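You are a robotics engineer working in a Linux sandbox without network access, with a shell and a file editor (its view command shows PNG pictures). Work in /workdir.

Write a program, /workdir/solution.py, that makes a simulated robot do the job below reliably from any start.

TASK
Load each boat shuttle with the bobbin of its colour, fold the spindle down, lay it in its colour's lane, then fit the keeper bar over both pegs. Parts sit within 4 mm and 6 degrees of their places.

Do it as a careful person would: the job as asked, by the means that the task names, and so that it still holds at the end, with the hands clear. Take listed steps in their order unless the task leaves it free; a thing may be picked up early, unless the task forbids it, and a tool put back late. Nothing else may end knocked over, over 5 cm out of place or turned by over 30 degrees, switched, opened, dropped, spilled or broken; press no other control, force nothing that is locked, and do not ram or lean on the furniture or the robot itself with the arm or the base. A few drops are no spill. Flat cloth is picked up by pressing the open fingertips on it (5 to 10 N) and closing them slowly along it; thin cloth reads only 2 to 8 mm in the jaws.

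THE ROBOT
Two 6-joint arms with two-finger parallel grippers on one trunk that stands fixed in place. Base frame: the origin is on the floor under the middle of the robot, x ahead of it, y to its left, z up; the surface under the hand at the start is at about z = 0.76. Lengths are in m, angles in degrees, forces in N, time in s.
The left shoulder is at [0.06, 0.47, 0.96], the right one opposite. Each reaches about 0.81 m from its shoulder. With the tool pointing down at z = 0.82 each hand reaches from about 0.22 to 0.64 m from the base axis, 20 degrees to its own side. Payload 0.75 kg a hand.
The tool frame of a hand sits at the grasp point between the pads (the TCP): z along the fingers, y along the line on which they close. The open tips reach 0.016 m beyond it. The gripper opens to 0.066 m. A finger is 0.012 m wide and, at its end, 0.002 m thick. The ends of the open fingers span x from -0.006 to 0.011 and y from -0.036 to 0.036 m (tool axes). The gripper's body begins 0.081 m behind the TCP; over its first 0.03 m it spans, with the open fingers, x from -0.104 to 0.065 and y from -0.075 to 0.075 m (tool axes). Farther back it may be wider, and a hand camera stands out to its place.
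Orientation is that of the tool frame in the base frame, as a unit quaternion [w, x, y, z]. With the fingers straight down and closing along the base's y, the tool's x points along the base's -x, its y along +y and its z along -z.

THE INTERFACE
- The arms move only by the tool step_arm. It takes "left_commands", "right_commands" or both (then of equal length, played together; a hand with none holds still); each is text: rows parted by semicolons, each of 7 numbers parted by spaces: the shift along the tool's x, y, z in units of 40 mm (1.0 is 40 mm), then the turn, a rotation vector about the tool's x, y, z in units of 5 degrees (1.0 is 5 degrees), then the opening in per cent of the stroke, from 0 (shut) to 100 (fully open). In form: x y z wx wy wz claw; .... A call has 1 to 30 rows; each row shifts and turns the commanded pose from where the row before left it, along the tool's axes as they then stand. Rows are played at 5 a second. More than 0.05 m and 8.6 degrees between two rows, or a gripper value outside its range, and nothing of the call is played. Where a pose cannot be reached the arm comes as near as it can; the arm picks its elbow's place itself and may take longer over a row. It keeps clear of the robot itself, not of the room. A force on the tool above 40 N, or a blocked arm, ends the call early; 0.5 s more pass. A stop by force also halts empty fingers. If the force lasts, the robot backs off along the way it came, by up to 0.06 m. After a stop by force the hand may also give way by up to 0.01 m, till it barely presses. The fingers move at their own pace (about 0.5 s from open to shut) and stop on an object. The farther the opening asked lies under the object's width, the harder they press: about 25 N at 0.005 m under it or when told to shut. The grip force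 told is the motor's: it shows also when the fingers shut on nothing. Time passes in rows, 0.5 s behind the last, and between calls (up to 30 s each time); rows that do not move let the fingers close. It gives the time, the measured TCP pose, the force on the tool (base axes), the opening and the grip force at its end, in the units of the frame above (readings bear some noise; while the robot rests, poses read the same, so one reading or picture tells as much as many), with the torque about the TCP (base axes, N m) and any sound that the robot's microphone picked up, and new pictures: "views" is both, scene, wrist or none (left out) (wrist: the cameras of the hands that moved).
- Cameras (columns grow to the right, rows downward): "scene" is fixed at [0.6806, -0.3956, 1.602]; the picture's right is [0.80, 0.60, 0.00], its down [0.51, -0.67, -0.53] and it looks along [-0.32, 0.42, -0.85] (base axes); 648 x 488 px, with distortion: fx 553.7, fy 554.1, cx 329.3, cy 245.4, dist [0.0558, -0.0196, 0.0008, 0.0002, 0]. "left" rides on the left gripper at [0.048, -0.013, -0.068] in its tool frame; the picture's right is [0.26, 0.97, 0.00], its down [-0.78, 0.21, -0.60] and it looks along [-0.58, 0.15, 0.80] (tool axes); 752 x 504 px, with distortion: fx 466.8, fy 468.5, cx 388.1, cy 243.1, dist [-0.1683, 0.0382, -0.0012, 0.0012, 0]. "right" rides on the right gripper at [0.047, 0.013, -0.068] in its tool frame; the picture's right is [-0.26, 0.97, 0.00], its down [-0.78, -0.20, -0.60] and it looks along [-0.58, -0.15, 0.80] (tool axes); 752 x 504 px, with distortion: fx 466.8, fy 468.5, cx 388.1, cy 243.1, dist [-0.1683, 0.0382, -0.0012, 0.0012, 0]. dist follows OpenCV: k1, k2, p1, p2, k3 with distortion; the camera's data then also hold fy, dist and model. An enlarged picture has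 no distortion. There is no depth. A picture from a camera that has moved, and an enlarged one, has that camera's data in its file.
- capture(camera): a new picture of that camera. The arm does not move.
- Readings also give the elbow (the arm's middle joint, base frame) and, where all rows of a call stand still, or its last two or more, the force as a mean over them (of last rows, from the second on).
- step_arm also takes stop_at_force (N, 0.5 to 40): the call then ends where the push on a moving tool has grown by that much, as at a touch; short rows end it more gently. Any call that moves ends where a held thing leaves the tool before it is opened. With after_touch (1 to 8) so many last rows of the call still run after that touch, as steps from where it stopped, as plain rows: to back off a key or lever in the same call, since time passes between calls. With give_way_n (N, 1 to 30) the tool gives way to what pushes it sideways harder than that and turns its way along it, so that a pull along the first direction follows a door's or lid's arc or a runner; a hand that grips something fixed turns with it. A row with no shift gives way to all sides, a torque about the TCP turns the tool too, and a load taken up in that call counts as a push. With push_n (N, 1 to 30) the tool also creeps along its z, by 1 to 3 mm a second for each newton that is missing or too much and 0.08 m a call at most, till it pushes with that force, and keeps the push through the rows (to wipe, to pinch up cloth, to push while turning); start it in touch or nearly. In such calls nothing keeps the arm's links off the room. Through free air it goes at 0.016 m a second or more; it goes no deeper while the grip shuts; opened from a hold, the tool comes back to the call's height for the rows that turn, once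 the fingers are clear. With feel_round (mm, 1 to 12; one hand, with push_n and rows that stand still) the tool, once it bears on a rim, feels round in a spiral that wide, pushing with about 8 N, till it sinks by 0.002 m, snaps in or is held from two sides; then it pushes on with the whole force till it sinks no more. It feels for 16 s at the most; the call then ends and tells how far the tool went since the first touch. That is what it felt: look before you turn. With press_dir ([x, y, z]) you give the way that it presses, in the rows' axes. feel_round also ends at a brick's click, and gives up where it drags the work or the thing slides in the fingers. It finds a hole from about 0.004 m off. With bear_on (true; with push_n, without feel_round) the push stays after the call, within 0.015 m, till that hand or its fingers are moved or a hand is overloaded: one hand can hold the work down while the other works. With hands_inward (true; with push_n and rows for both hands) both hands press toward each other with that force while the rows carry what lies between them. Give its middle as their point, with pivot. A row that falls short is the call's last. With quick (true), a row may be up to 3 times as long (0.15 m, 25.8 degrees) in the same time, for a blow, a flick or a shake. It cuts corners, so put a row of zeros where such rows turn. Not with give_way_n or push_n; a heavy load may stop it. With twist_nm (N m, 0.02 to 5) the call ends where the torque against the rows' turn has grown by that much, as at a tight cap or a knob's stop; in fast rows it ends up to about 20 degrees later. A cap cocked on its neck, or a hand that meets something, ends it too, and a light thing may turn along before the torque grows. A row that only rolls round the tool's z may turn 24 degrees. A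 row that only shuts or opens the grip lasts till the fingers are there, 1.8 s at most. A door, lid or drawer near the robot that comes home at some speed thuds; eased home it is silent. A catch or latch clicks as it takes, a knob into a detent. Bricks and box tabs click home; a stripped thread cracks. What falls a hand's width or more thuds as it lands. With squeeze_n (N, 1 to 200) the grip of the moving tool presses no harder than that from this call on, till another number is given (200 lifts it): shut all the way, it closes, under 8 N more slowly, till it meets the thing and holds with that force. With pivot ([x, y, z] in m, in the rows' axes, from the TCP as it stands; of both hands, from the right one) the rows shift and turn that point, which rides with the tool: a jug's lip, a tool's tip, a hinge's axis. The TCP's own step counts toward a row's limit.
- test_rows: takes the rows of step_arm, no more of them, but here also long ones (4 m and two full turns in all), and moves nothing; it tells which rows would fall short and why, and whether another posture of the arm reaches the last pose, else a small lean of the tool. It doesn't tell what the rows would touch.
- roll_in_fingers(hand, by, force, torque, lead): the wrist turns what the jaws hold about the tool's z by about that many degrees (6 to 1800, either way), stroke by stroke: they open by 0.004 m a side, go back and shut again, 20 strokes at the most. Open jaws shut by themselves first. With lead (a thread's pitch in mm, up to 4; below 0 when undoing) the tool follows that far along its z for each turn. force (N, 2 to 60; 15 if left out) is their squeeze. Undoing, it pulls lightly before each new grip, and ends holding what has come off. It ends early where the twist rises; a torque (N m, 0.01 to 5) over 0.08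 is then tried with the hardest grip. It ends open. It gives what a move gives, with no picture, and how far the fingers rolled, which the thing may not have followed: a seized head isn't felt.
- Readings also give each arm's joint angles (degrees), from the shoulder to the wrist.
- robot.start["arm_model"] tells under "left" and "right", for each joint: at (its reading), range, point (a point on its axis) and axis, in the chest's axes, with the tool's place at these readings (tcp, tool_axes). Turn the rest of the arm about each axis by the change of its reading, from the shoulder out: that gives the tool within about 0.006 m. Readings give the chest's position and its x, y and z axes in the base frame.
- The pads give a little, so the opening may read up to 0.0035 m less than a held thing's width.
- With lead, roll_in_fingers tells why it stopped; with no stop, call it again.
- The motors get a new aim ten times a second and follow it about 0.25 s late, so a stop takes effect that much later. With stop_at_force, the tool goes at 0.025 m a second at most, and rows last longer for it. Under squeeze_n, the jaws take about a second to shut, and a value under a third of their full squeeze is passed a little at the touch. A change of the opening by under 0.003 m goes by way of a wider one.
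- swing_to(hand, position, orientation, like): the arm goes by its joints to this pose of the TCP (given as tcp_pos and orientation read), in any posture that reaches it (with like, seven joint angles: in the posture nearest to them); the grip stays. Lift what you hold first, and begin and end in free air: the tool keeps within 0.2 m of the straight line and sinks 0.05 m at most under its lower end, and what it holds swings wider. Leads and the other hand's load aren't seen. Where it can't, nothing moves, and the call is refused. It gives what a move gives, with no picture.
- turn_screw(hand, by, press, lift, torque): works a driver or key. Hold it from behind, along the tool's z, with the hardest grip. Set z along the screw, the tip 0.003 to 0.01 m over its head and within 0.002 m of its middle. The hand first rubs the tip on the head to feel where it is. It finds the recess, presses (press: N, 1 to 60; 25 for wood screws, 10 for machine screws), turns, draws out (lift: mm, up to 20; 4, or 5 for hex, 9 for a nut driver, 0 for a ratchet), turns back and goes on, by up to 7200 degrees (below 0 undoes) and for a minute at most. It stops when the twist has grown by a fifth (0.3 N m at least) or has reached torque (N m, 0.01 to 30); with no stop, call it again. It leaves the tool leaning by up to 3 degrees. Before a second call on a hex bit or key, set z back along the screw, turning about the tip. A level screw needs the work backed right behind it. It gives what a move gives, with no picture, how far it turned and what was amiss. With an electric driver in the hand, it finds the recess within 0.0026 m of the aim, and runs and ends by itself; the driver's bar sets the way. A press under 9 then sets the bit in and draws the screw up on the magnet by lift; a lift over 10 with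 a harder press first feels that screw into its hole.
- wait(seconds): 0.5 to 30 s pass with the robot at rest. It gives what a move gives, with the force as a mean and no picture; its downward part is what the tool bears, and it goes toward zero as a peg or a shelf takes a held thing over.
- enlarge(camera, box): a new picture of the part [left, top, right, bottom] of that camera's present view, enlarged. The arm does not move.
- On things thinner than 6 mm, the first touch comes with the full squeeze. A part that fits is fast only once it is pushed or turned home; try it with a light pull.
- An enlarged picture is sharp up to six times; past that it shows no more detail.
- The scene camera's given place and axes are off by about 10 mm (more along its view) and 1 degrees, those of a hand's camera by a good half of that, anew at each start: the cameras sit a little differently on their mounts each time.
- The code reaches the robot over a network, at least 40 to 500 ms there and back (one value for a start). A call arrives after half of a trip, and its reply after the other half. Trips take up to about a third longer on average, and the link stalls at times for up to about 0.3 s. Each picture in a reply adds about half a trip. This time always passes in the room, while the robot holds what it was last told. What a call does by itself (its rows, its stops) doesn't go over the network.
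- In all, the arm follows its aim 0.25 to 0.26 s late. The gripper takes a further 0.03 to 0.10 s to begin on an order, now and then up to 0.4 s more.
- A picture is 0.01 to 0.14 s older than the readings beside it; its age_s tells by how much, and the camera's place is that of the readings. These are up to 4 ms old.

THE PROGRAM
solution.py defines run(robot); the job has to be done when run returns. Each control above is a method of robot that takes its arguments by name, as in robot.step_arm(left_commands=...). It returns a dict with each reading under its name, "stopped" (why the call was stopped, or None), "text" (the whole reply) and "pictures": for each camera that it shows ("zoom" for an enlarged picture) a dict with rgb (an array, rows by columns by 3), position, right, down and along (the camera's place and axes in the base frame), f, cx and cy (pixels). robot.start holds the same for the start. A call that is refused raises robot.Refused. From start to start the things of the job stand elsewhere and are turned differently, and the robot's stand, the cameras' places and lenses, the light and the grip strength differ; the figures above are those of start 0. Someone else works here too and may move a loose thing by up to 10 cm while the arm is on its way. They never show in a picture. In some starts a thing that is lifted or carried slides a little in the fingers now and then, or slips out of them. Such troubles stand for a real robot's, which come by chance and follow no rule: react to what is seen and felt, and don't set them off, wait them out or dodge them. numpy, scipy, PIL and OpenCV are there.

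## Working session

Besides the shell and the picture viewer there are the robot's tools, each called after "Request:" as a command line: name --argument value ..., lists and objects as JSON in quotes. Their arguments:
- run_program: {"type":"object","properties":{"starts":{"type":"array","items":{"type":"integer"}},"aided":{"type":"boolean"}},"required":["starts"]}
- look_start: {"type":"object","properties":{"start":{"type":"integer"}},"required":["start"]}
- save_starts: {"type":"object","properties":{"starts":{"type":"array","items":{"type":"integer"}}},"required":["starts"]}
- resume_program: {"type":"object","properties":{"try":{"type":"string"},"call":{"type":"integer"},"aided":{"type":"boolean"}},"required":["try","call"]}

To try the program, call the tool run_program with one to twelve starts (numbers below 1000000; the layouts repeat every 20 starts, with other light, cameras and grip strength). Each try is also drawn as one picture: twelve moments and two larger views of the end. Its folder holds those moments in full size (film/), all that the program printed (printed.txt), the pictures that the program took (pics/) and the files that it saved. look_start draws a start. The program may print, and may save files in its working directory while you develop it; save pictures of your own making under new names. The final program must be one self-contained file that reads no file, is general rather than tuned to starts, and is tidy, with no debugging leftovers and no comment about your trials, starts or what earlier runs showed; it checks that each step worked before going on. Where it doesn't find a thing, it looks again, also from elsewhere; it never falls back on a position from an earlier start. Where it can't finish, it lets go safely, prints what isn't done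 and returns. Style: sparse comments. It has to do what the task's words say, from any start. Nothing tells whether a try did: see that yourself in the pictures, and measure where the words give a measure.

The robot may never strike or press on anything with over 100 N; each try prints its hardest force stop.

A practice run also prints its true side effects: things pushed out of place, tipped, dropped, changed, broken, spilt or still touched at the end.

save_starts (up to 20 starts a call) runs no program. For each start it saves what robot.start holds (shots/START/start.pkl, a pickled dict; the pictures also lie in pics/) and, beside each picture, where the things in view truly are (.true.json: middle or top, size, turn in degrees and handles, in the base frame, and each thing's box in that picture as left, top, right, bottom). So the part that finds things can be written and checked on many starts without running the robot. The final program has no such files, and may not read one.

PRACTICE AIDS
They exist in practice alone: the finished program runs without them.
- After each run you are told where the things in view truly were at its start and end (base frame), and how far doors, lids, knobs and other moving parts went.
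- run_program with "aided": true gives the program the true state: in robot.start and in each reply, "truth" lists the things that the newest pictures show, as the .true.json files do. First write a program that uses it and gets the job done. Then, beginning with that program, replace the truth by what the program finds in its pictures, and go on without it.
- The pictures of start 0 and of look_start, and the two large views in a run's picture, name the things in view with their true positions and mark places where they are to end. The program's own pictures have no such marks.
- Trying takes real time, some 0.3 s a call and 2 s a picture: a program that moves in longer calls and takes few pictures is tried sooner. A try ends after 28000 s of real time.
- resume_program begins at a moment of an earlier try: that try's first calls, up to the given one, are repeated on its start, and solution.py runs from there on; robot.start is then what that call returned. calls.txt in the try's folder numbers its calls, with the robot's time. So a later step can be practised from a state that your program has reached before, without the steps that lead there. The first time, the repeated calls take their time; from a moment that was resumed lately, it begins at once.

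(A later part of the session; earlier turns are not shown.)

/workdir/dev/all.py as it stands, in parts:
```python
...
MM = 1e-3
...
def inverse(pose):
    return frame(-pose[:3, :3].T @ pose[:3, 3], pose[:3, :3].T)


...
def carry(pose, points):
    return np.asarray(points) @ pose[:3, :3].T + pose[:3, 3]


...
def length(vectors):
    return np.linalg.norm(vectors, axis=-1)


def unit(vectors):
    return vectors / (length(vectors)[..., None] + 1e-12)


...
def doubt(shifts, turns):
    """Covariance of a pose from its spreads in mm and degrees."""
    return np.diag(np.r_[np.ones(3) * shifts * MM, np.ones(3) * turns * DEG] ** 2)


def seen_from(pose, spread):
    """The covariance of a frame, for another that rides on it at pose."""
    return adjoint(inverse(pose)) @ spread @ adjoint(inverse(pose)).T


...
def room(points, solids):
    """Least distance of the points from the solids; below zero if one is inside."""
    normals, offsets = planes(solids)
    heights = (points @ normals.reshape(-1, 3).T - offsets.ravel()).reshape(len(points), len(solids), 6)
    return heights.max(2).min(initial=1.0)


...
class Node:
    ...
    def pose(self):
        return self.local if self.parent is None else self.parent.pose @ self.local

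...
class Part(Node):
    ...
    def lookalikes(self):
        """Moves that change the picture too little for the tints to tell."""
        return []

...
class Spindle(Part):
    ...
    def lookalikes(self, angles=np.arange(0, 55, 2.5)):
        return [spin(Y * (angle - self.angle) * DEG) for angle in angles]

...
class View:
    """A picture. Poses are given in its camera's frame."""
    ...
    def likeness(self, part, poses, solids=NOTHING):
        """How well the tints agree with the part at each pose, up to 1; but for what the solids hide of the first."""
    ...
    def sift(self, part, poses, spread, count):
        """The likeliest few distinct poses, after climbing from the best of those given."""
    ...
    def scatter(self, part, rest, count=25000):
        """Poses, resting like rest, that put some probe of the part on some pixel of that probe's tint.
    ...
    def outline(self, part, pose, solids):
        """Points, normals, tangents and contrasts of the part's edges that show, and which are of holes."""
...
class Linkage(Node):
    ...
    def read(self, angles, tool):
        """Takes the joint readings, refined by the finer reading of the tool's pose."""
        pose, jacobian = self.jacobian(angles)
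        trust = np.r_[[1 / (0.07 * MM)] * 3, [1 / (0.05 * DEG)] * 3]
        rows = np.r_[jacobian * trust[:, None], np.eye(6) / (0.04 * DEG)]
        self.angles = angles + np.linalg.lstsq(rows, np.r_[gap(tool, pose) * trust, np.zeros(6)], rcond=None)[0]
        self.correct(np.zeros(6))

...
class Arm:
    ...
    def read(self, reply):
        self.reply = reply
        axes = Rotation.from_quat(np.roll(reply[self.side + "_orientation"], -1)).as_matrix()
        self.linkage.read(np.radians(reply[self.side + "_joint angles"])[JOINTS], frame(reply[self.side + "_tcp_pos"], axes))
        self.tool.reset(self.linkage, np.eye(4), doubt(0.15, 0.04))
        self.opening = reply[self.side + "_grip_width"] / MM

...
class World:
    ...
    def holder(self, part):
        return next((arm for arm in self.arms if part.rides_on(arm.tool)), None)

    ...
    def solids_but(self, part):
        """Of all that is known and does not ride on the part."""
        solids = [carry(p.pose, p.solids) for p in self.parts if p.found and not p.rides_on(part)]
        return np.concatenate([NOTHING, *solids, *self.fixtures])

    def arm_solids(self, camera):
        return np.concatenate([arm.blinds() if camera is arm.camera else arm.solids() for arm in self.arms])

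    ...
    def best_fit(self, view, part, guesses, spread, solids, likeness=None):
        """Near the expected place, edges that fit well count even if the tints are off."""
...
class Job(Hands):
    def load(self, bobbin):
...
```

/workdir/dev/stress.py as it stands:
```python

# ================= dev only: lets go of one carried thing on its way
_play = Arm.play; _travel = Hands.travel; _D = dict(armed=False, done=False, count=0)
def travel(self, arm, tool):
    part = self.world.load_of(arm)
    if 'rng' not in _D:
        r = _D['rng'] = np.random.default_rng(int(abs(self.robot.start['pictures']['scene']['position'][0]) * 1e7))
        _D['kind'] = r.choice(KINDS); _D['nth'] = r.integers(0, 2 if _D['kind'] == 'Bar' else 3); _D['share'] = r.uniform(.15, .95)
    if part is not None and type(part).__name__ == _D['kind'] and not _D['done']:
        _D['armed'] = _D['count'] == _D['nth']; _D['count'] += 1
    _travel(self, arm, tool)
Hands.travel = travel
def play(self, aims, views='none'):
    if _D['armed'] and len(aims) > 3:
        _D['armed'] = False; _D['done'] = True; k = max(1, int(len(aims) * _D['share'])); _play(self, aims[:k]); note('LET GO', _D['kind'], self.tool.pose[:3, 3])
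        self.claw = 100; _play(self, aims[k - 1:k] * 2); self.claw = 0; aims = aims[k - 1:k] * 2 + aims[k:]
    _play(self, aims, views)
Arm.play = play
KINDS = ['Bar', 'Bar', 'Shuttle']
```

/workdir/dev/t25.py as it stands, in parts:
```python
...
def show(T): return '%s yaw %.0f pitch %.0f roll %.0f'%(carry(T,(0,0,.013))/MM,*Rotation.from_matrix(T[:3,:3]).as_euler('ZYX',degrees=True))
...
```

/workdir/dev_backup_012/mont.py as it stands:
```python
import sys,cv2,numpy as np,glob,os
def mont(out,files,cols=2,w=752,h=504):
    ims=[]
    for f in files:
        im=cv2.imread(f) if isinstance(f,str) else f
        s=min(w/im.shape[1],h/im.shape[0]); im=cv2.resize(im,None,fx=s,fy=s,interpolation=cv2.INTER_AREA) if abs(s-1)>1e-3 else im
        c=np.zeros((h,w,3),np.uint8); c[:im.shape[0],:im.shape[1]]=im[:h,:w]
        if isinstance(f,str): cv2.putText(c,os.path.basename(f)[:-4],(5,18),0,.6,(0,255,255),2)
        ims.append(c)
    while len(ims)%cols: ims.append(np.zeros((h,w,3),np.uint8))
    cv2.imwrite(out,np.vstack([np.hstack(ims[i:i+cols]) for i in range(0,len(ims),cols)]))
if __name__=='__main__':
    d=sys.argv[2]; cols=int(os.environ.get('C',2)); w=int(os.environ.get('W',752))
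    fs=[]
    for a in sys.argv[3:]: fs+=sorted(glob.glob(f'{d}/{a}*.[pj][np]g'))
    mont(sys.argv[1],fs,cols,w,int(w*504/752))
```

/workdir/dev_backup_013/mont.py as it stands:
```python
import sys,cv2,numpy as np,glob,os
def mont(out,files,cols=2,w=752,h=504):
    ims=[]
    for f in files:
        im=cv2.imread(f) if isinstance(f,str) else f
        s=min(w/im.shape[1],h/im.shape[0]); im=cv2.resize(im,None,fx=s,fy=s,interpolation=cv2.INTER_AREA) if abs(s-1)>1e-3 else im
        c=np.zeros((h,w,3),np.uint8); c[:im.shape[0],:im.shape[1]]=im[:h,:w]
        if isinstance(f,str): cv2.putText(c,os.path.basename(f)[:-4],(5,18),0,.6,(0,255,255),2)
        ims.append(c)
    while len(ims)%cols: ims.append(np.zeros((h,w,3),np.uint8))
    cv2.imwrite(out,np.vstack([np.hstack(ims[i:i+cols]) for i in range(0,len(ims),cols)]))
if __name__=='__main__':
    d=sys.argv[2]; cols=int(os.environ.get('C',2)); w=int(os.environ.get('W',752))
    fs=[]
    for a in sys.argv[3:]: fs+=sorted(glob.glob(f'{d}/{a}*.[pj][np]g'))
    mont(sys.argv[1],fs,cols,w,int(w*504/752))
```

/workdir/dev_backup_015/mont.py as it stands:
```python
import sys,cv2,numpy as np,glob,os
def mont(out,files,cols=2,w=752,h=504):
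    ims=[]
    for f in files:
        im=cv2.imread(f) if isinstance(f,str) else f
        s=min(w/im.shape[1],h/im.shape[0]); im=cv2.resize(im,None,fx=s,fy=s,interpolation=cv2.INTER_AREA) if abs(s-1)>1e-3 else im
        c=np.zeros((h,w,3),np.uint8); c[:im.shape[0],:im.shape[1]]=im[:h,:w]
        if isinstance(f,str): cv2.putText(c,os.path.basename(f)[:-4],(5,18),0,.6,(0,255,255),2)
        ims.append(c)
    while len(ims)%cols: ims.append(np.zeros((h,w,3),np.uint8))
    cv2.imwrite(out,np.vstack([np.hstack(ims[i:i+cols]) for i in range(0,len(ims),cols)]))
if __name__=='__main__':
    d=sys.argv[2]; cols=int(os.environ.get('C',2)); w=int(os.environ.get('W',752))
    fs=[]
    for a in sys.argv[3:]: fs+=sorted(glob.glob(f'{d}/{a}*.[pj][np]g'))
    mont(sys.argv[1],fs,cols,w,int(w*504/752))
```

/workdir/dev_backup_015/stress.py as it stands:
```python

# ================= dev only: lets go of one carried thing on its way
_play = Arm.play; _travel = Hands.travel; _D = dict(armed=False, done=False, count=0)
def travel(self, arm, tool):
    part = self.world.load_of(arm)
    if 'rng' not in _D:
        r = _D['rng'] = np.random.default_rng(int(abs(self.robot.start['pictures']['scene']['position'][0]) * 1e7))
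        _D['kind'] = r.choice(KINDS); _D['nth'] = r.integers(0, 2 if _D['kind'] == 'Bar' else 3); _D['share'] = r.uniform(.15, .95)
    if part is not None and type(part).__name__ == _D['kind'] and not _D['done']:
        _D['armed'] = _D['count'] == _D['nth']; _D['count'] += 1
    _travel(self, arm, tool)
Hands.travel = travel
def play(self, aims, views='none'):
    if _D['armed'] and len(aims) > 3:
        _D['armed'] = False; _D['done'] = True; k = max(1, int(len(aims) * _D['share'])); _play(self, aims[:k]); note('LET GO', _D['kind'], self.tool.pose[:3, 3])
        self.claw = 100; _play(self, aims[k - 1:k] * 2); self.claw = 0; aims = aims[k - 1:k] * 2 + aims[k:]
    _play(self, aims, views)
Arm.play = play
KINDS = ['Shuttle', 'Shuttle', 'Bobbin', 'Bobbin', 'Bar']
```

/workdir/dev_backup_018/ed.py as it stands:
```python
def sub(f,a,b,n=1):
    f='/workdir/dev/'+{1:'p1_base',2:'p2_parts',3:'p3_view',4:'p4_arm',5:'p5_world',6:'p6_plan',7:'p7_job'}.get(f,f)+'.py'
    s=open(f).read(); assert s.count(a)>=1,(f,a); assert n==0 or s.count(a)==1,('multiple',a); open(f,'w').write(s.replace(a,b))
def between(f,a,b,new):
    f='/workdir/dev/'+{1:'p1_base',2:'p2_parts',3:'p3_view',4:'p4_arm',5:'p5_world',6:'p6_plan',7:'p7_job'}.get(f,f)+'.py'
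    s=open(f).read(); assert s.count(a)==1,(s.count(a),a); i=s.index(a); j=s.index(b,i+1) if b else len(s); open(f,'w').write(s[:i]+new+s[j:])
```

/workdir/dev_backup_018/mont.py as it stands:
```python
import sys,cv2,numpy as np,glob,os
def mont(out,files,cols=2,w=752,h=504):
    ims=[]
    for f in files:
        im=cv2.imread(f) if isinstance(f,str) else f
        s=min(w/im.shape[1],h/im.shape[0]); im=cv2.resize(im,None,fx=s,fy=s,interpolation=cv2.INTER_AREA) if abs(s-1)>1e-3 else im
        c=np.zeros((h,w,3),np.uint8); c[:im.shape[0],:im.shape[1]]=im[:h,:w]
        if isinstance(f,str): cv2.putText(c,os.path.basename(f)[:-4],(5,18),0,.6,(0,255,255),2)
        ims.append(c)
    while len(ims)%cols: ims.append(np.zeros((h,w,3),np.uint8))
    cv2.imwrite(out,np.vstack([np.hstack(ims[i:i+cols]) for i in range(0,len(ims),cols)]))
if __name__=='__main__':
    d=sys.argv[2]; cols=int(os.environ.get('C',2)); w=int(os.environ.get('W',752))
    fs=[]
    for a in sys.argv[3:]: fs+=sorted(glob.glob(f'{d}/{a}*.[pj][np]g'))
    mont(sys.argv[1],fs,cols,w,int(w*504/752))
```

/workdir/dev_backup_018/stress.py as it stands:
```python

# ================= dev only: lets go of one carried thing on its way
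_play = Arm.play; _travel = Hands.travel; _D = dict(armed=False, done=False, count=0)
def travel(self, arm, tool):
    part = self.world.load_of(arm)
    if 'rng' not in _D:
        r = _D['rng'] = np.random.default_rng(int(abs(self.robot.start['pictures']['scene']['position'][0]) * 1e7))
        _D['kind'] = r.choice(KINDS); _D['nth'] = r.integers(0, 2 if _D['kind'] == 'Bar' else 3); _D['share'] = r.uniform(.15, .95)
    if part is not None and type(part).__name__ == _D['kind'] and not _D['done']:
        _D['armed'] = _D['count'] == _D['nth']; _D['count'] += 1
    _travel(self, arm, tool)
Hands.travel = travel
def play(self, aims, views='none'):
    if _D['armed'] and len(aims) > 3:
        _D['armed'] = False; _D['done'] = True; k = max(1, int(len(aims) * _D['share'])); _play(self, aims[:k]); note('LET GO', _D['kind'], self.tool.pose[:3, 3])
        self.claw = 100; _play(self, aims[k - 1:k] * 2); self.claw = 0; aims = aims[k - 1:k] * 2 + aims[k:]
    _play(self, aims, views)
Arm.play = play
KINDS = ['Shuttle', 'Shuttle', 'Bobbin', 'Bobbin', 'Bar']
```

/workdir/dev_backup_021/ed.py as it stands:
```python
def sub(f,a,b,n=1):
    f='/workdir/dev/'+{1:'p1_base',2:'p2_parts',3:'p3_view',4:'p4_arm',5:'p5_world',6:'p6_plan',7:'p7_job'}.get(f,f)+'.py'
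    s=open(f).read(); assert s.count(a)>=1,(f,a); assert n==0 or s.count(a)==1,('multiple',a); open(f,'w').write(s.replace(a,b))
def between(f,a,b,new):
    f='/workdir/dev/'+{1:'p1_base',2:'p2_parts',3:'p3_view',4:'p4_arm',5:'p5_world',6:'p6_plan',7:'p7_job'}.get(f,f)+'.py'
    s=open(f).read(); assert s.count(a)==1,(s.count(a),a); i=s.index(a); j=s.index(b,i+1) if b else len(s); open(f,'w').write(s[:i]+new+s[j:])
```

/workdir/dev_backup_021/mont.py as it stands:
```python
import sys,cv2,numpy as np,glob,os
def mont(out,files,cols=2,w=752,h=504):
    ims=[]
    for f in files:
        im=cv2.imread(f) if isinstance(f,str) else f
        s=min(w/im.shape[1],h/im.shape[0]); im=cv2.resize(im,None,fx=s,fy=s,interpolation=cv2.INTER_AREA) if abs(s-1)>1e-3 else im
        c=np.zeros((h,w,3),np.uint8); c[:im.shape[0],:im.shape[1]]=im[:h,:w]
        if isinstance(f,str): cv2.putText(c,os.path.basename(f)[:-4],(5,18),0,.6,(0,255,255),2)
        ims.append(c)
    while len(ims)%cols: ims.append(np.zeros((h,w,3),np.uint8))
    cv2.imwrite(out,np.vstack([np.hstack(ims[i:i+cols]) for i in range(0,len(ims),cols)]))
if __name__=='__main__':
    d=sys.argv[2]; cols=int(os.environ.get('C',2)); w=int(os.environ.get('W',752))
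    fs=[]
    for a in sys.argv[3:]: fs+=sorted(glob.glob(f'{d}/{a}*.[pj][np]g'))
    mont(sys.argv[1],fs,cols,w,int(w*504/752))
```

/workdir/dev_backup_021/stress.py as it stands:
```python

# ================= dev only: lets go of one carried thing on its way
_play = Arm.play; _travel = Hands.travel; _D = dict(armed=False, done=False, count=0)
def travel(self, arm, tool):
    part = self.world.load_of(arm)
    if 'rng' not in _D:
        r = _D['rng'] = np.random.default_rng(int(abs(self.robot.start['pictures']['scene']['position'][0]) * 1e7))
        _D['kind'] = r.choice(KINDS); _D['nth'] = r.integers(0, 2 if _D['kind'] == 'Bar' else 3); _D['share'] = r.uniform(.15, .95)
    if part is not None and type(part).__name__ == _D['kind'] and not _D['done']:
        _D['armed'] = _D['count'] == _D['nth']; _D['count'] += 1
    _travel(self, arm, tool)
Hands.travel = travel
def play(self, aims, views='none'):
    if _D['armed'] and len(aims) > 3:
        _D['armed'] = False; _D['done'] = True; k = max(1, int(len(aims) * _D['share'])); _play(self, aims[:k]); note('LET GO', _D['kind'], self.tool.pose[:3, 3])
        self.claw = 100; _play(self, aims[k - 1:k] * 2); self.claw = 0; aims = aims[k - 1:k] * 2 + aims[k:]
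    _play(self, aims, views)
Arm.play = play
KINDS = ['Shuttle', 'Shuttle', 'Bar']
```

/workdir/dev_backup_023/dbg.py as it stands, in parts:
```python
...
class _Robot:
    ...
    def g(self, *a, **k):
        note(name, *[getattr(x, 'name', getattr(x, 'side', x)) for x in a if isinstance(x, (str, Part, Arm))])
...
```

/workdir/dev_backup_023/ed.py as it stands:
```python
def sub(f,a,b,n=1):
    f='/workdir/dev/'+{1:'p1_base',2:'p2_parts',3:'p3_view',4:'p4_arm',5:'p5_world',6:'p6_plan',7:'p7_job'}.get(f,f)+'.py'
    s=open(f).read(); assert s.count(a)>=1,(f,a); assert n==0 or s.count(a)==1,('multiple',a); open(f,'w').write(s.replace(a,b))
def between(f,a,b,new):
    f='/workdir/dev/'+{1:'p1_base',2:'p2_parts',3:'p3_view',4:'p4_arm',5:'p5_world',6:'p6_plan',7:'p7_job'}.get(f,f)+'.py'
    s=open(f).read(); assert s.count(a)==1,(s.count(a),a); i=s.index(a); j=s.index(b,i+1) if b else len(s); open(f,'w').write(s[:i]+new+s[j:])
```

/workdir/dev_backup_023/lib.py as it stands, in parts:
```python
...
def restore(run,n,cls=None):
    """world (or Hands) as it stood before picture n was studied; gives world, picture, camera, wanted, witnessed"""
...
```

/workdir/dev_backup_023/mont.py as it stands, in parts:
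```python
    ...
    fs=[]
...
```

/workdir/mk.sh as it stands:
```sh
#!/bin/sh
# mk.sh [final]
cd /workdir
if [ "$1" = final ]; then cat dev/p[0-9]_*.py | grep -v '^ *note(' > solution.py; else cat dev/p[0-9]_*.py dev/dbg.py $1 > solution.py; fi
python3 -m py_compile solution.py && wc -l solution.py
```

```bash
cd /workdir && C=4 W=480 python3 dev/mont.py v/a.png runs/028_start133/ov 257 260 271 281 297 301 303 304 305 314 316 318
```

```text
(no output)
```

View /workdir/v/a.png

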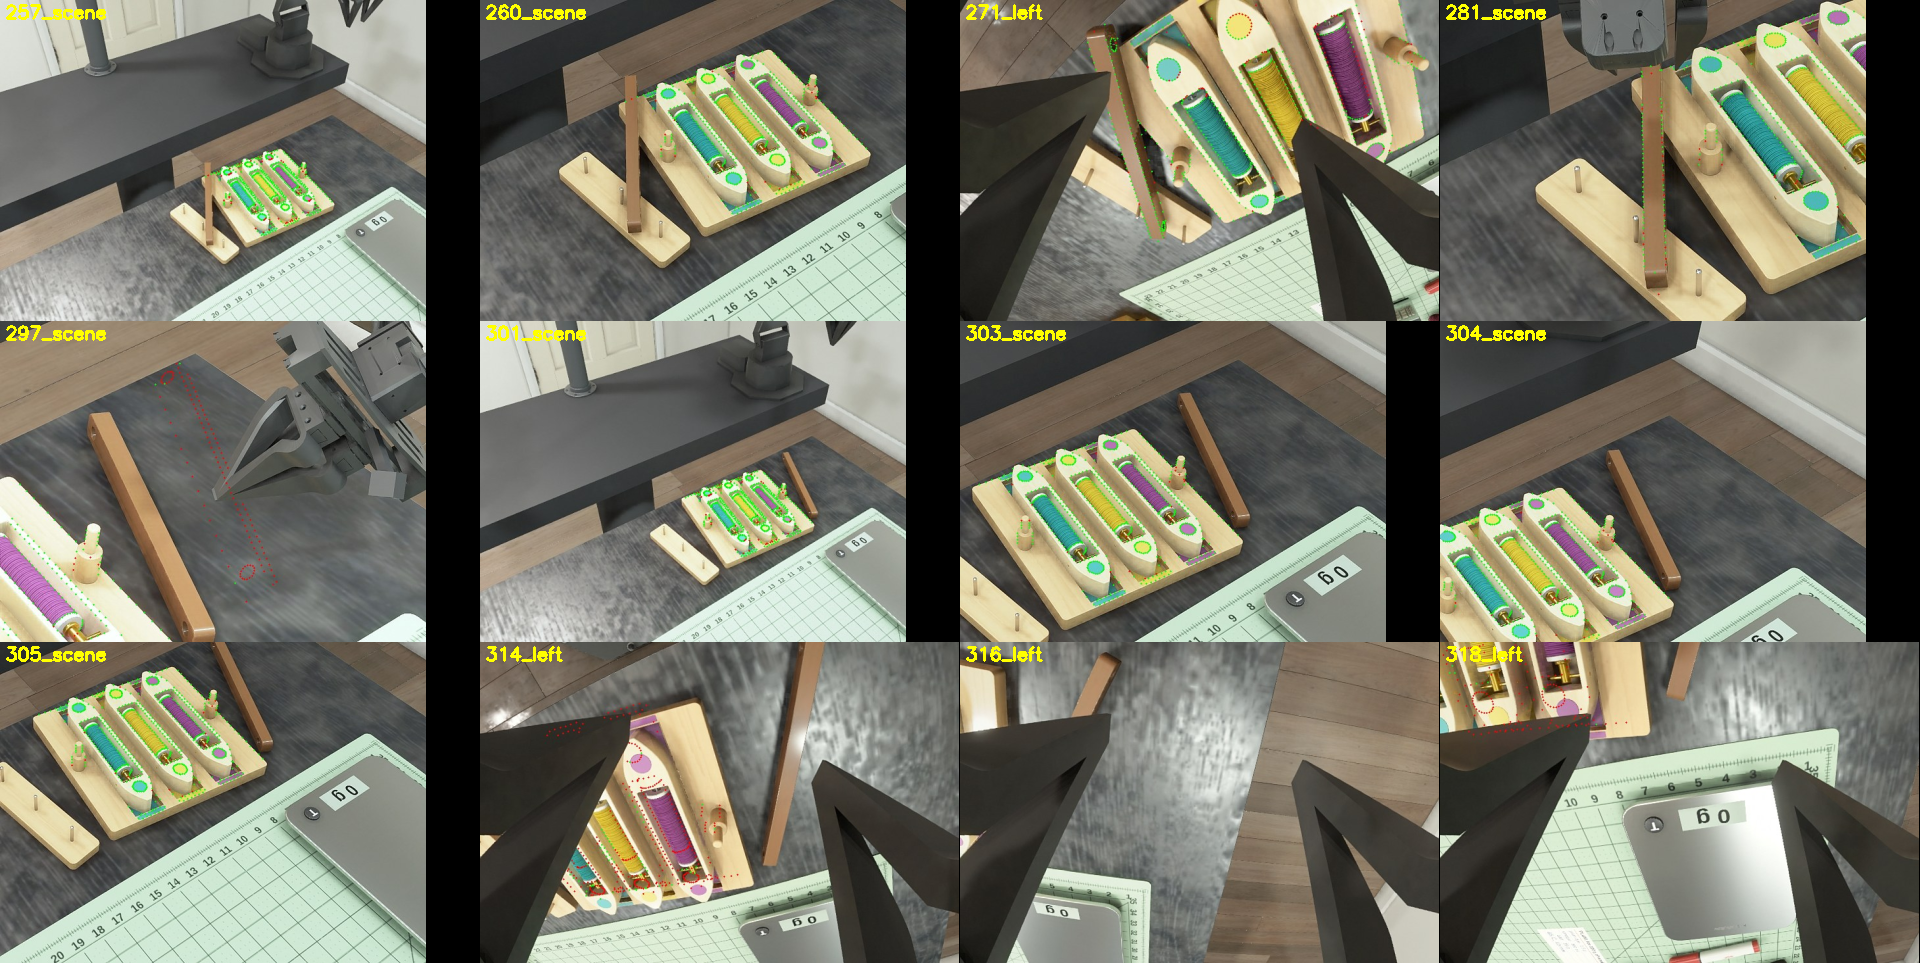

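```bash
cd /workdir && cat > dev/t28.py <<'EOF'
# hole-less bar hunts over recorded pictures where the bar was missed
import re,replay
from lib import *
from multiprocessing import Pool
cases=[]
for d in sorted(glob.glob('/workdir/runs/0*/snaps.pkl')):
    run=d.split('/')[-2]
    if run<'016' or run[:3] in ('024','025','026','020','021'): continue
    L=[int(m[1]) for m in re.finditer(r'^ *(\d+) +\d+   pic \w+ .*(MISS:ba|hid:ba|ba\[\S+ x\d+NEW)',open(d[:-9]+'log.txt').read(),re.M) if int(m[1])>30]
    cases+=[(run,n) for n in L[:45]]
def truth(run,n):
    rec=pickle.load(open(f'/workdir/runs/{run}/rec.pkl','rb'))
    for k in range(n,max(n-25,0),-1):
        for t in rec[k][2].get('truth') or []:
            if 'keeper' in t['name']: return np.array(t['centre'])
def one(c):
    run,n=c
    try: w,pic,cam,wanted,wit=restore(run,n)
    except Exception as e: return None
    p=w.bar
    if w.holder(p): return None
    view=View(pic,cam,w.arm_solids(cam),np.median(w.tans[cam]),w.casts[cam])
    if not view.is_close: return None
    solids=carry(inverse(cam.pose),np.concatenate([carry(q.pose,q.solids) for q in w.parts if q.found and q is not p]+[w.arm_solids(cam)]))
    p.losses=max(p.losses,2); p.quarter=1; p.placed=False; spread=doubt(4,2); guesses=[]
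    for rest in p.rests:
        propped = rest[2, 3] > p.rests[0][2, 3]
        guesses += view.sift(p, view.scatter(p, rest), seen_from(rest, doubt((4, 4, 2), 2) if propped else doubt((4, 4, 0.5), (0.3, 0.3, 2))), 4)
    best=w.best_fit(view,p,itertools.product([g@f for g in guesses for f in p.flips],(4,10)),spread,solids,.5)
    if best: best=w.best_fit(view,p,[(best.pose@m,4) for m in (*p.flips,*p.lookalikes())],spread,solids,.5)
    if not best or best.hits<.35*p.edge_count: return None
    T=cam.pose@best.pose; mid=carry(T,(0,0,.007)); tr=truth(run,n); o=view.outline(p,best.pose,solids)
    eye=inverse(best.pose)[:3,3]/MM
    return '%s %3d %s hits %3d/%d share %.2f like %.2f holed %d holepts %2d cos %.2f at %s off %s'%(run,n,'scene' if cam is w.scene_camera else 'hand ',best.hits,p.edge_count,best.share,view.likeness(p,best.pose[None],solids)[0],best.holed,o[4].sum(),abs(unit(eye)[2]),mid.round(2),None if tr is None else round(length(mid-tr)/MM))
print(len(cases))
with Pool(2) as P:
    for r in P.imap(one,cases):
        if r: print(r,flush=True)
EOF
timeout 570 python3 dev/t28.py > /tmp/t28.txt 2>&1; cat /tmp/t28.txt | cut -c1-150
```

```text
184
018_start75 328 scene hits  49/133 share 0.66 like 0.59 holed 0 holepts  0 cos 0.09 at [0.4 0.1 0.8] off 363
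018_start75 341 hand  hits  59/133 share 0.71 like 0.59 holed 0 holepts 16 cos 0.49 at [ 0.35 -0.3   0.83] off 79
018_start75 371 scene hits  53/133 share 0.72 like 0.56 holed 0 holepts  0 cos 0.06 at [0.4 0.1 0.8] off 364
018_start75 384 hand  hits  52/133 share 0.64 like 0.58 holed 0 holepts 16 cos 0.33 at [ 0.38 -0.32  0.82] off 83
028_start127 295 scene hits 129/133 share 0.98 like 0.97 holed 1 holepts 32 cos 0.50 at [0.45 0.02 0.77] off 23
028_start133 260 scene hits  68/133 share 0.78 like 0.82 holed 0 holepts  0 cos 0.01 at [0.35 0.01 0.77] off 17
028_start133 261 scene hits  69/133 share 0.80 like 0.79 holed 0 holepts  0 cos 0.06 at [ 0.39 -0.02  0.81] off 44
028_start133 262 scene hits  75/133 share 0.86 like 0.75 holed 0 holepts  0 cos 0.03 at [ 0.39 -0.02  0.81] off 42
028_start133 263 scene hits  74/133 share 0.85 like 0.85 holed 0 holepts  0 cos 0.02 at [ 0.38 -0.01  0.8 ] off 27
028_start133 264 scene hits  70/133 share 0.80 like 0.87 holed 0 holepts  0 cos 0.01 at [ 0.38 -0.01  0.81] off 34
028_start133 265 scene hits  78/133 share 0.90 like 0.86 holed 0 holepts  0 cos 0.00 at [ 0.38 -0.01  0.8 ] off 36
028_start133 267 scene hits  72/133 share 0.83 like 0.78 holed 0 holepts  0 cos 0.01 at [0.35 0.01 0.77] off 20
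028_start133 268 scene hits  78/133 share 0.90 like 0.80 holed 0 holepts  0 cos 0.02 at [ 0.37 -0.01  0.81] off 26
028_start133 269 scene hits  82/133 share 0.94 like 0.83 holed 0 holepts  0 cos 0.03 at [ 0.39 -0.01  0.81] off 38
028_start133 271 hand  hits 117/133 share 0.94 like 0.71 holed 1 holepts 32 cos 0.33 at [0.36 0.   0.78] off 5
028_start133 303 scene hits 111/133 share 0.83 like 0.90 holed 0 holepts 32 cos 0.30 at [0.39 0.3  0.77] off 7
028_start133 304 scene hits 109/133 share 0.81 like 0.95 holed 0 holepts 32 cos 0.31 at [0.39 0.3  0.77] off 7
028_start133 305 scene hits 102/133 share 0.79 like 0.94 holed 0 holepts 32 cos 0.33 at [0.4  0.3  0.77] off 9
028_start133 306 scene hits 110/133 share 0.82 like 0.89 holed 0 holepts 32 cos 0.32 at [0.39 0.3  0.77] off 9
028_start133 307 scene hits 112/133 share 0.84 like 0.89 holed 0 holepts 32 cos 0.30 at [0.39 0.3  0.77] off 9
028_start133 308 scene hits 108/133 share 0.81 like 0.90 holed 0 holepts 32 cos 0.30 at [0.39 0.3  0.77] off 7
028_start133 310 scene hits 109/133 share 0.81 like 0.91 holed 0 holepts 32 cos 0.30 at [0.4  0.28 0.78] off 23
028_start133 312 scene hits 108/133 share 0.81 like 0.90 holed 0 holepts 32 cos 0.31 at [0.41 0.28 0.79] off 29
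028_start133 314 hand  hits  96/133 share 0.83 like 0.77 holed 0 holepts 16 cos 0.26 at [0.4  0.3  0.77] off 19
028_start133 338 scene hits 111/133 share 0.83 like 0.89 holed 0 holepts 32 cos 0.32 at [0.39 0.3  0.77] off 10
028_start133 339 scene hits 110/133 share 0.82 like 0.96 holed 0 holepts 32 cos 0.32 at [0.39 0.3  0.77] off 8
028_start133 340 scene hits 105/133 share 0.82 like 0.94 holed 0 holepts 32 cos 0.30 at [0.39 0.3  0.77] off 7
028_start133 341 scene hits 110/133 share 0.82 like 0.89 holed 0 holepts 32 cos 0.31 at [0.4  0.29 0.78] off 10
028_start133 342 scene hits 112/133 share 0.84 like 0.88 holed 0 holepts 32 cos 0.31 at [0.39 0.3  0.77] off 10
028_start134 298 scene hits  89/133 share 0.89 like 0.60 holed 0 holepts 16 cos 0.33 at [0.36 0.07 0.79] off 37
028_start134 299 scene hits  89/133 share 0.87 like 0.85 holed 1 holepts 16 cos 0.31 at [0.37 0.09 0.8 ] off 13
028_start134 301 scene hits  99/133 share 0.89 like 0.87 holed 0 holepts 19 cos 0.34 at [0.36 0.07 0.79] off 32
028_start134 302 scene hits  76/133 share 0.89 like 0.62 holed 1 holepts 16 cos 0.29 at [0.37 0.08 0.79] off 27
028_start134 303 scene hits  64/133 share 0.86 like 0.62 holed 1 holepts 16 cos 0.31 at [0.37 0.08 0.8 ] off 19
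028_start134 304 scene hits 100/133 share 0.75 like 0.94 holed 0 holepts 32 cos 0.32 at [0.37 0.09 0.81] off 9
028_start134 306 scene hits 105/133 share 0.80 like 0.97 holed 0 holepts 32 cos 0.33 at [0.37 0.09 0.8 ] off 13
028_start134 309 hand  hits  96/133 share 0.83 like 0.61 holed 0 holepts 22 cos 0.51 at [0.36 0.09 0.8 ] off 13
```

```bash
cd /workdir/dev && grep -n "def hunt" -A28 p5_world.py && cat t17.py t18.py
```

```text
176:    def hunt(self, view, part, solids, least):
177-        """Looks all over the picture for a fit that scores over least; close views also for a lost part that is overturned."""
178-        before, finds, spread = part.quarter, {}, doubt(15 if part is self.rack else 4, 2)
179-        for quarter in part.quarters if (part.losses or before) and view.is_close else (0,):
180-            part.quarter, likeness = quarter, 0.5 if quarter else 0.3
181-            guesses = []
182-            for rest in part.rests:
183-                propped = rest[2, 3] > part.rests[0][2, 3]
184-                steps = seen_from(rest, doubt((4, 4, 2), 2) if propped else doubt((4, 4, 0.5), (0.3, 0.3, 2)))
185-                guesses += view.sift(part, view.scatter(part, rest), steps, 4)
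186-            best = self.best_fit(view, part, itertools.product([guess @ flip for guess in guesses for flip in part.flips], (4, 10)),
187-                                 spread, solids, likeness)
188-            if best:
189-                best = self.best_fit(view, part, [(best.pose @ move, 4) for move in (*part.flips, *part.lookalikes())], spread, solids, likeness)
190-            if best and best.score > least and best.hits >= 0.35 * part.edge_count and best.holed == part.holed:
191-                body = carry(view.camera.pose @ best.pose, np.r_[part.skin, part.solids.mean(1)])
192-                if not quarter or room(body, self.solids_but(part)) > -6 * MM:
193-                    finds[quarter] = best
194-        part.quarter = max(finds, key=lambda quarter: finds[quarter].score, default=before)
195-        if not finds:
196-            return None
197-        self.discover(part, view.camera.pose @ finds[part.quarter].pose)
198-        expected = inverse(view.camera.pose) @ part.pose
199-        return view.fit(part, part.without_spin(finds[part.quarter].pose, expected), spread, solids)
200-
201-    def best_fit(self, view, part, guesses, spread, solids, likeness=None):
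202-        """Near the expected place, edges that fit well count even if the tints are off."""
203-        def is_good(sighting):
204-            if likeness is None and sighting.share > 0.85 and (sighting.hits > part.edge_count / 2 or self.holder(part)):
# restudy pictures from a snapshot on (arm state from snapshots is not carried): t17.py RUN n n ...
from lib import *
ims=[]
for a in sys.argv[1:]:
    run,n=a.split(':'); w,pic,cam,wanted,wit=restore(run,int(n)); before={p:p.pose for p in wanted}; t=time.time()
    seen=w.study(pic,cam,wanted,wit)
    print(a,'%.1fs'%(time.time()-t),*['%s %d %.2f %s %s'%(p.name,seen[p].hits,seen[p].share,seen[p].holed,untwist(inverse(before[p])@p.pose)/np.repeat([MM,DEG],3)) if p in seen else p.name+' no' for p in wanted])
    ims.append(overlay(w,View(pic,cam,w.arm_solids(cam)),arms=False))
mont('/workdir/v/a.png',ims,3,620,415)
# regression over snapshots: t18.py 'run glob' part tag [oldtag]
from lib import *
from multiprocessing import Pool
pat,what,tag,*old=sys.argv[1:]
def one(run):
    S=pickle.load(open(f'/workdir/runs/{run}/snaps.pkl','rb')); out={}; w=None
    for n,s in S.items():
        if w is None: w=restore(run,n)[0]; idx=[i for i,p in enumerate(w.belief.nodes) if what in getattr(p,'name','')]
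        if not set(idx)&set(s['wanted']) or len(s['wanted'])>3: continue
        w,pic,cam,wanted,wit=restore(run,n); ps=[p for p in wanted if what in p.name]
        seen=w.study(pic,cam,wanted,wit)
        for p in ps: out[run,n,p.name]=(cam is w.scene_camera,bool(w.holder(p)),*((seen[p].hits,seen[p].share,seen[p].holed) if p in seen else (0,0,False)),p.local)
    return out
runs=sorted(os.path.basename(d) for d in glob.glob('/workdir/runs/'+pat))
with Pool(2) as P: R={k:v for o in P.map(one,runs) for k,v in o.items()}
pickle.dump(R,open(f'/tmp/reg_{tag}.pkl','wb'))
for T,D in [(tag,R)]+[(o,pickle.load(open(f'/tmp/reg_{o}.pkl','rb'))) for o in old]:
    for sc,held in itertools.product((1,0),(0,1)):
        v=np.array([x[2:5] for x in D.values() if x[:2]==(sc,held)],float).reshape(-1,3)
        if len(v): print(T,'scene' if sc else 'hand','held' if held else 'free',len(v),'seen',(v[:,0]>0).sum(),'hits %.1f share %.3f holed %d'%(v[:,0].mean(),v[v[:,0]>0,1].mean(),v[:,2].sum()))
for o in old:
    D=pickle.load(open(f'/tmp/reg_{o}.pkl','rb'))
    for k in R:
        if k in D and (length(R[k][5][:3,3]-D[k][5][:3,3])>2.5*MM or (R[k][2]>0)!=(D[k][2]>0)): print(k,'scene' if R[k][0] else 'hand','held'*R[k][1],'old %d %.2f %s'%D[k][2:5],'new %d %.2f %s'%R[k][2:5],untwist(inverse(D[k][5])@R[k][5])/np.repeat([MM,DEG],3))
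```

```bash
cd /workdir/dev && cat > e_tmp.py <<'EOF'
from ed import *
sub(5, """ and best.holed == part.holed:
                body = carry(view.camera.pose @ best.pose, np.r_[part.skin, part.solids.mean(1)])
                if not quarter or room(body, self.solids_but(part)) > -6 * MM:
                    finds[quarter] = best
""", """ and self.is_credible(view, part, best, solids):
                finds[quarter] = best
""")
sub(5, '''    def best_fit(self''', '''    def is_credible(self, view, part, sighting, solids):
        """An overturned part has few marks: it must not lie inside another, and needs good tints if its holes don't show."""
        if not part.quarter:
            return sighting.holed == part.holed
        body = carry(view.camera.pose @ sighting.pose, np.r_[part.skin, part.solids.mean(1)])
        return room(body, self.solids_but(part)) > -6 * MM and (
            sighting.holed == part.holed or view.likeness(part, sighting.pose[None], solids)[0] > 0.75)

    def best_fit(self''')
EOF
python3 e_tmp.py; rm e_tmp.py; cd ..; python3 dev/t17.py 028_start133:260 028_start133:303 027_start118:263 027_start118:383 018_start75:328 018_start75:341 2>&1 | cut -c1-200
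```

```text
028_start133:260 4.1s bar 67 0.77 False [-112.72   -5.69  -62.85   79.56   52.08   48.29]
028_start133:303 4.6s bar 112 0.84 False [  64.01  -35.68  -26.05    3.48 -162.61  -67.88]
027_start118:263 3.4s yellow shuttle no
027_start118:383 4.4s yellow shuttle 74 0.97 False [-9.35 60.71 47.22 90.81 -0.86  0.68]
018_start75:328 4.8s bar no
018_start75:341 4.4s bar no
```

View /workdir/v/a.png

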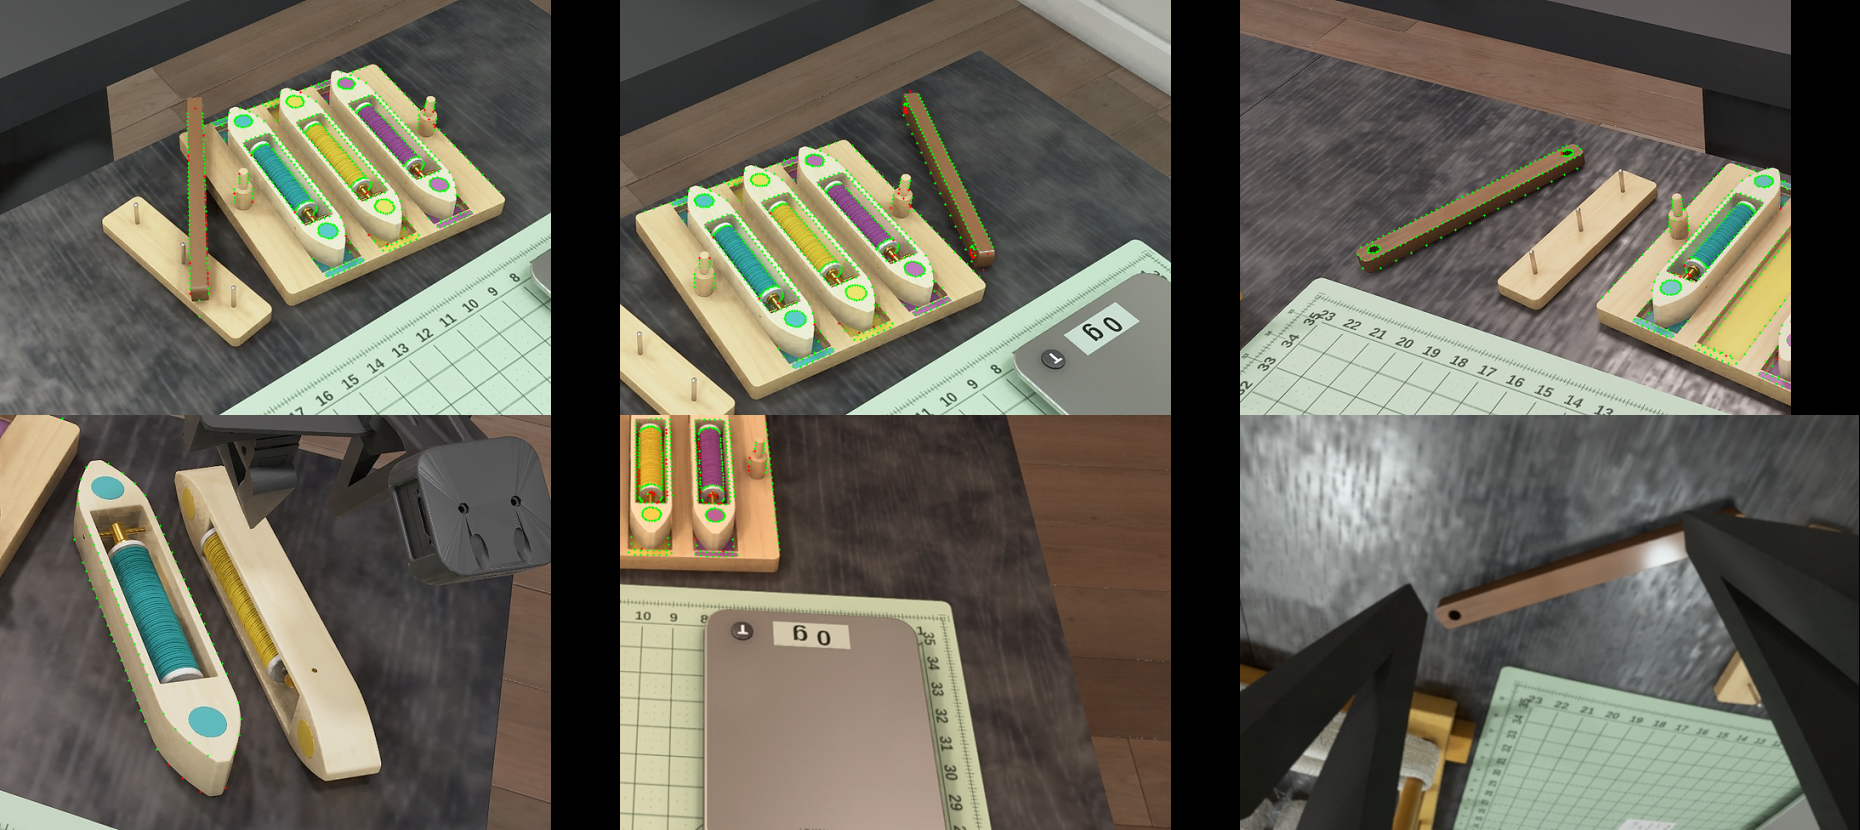

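```bash
cd /workdir; sed -i "s/^KINDS = .*/KINDS = ['Bar', 'Shuttle', 'Shuttle', 'Shuttle']/" dev/stress.py; ./mk.sh dev/stress.py
```

```text
2025 solution.py
```

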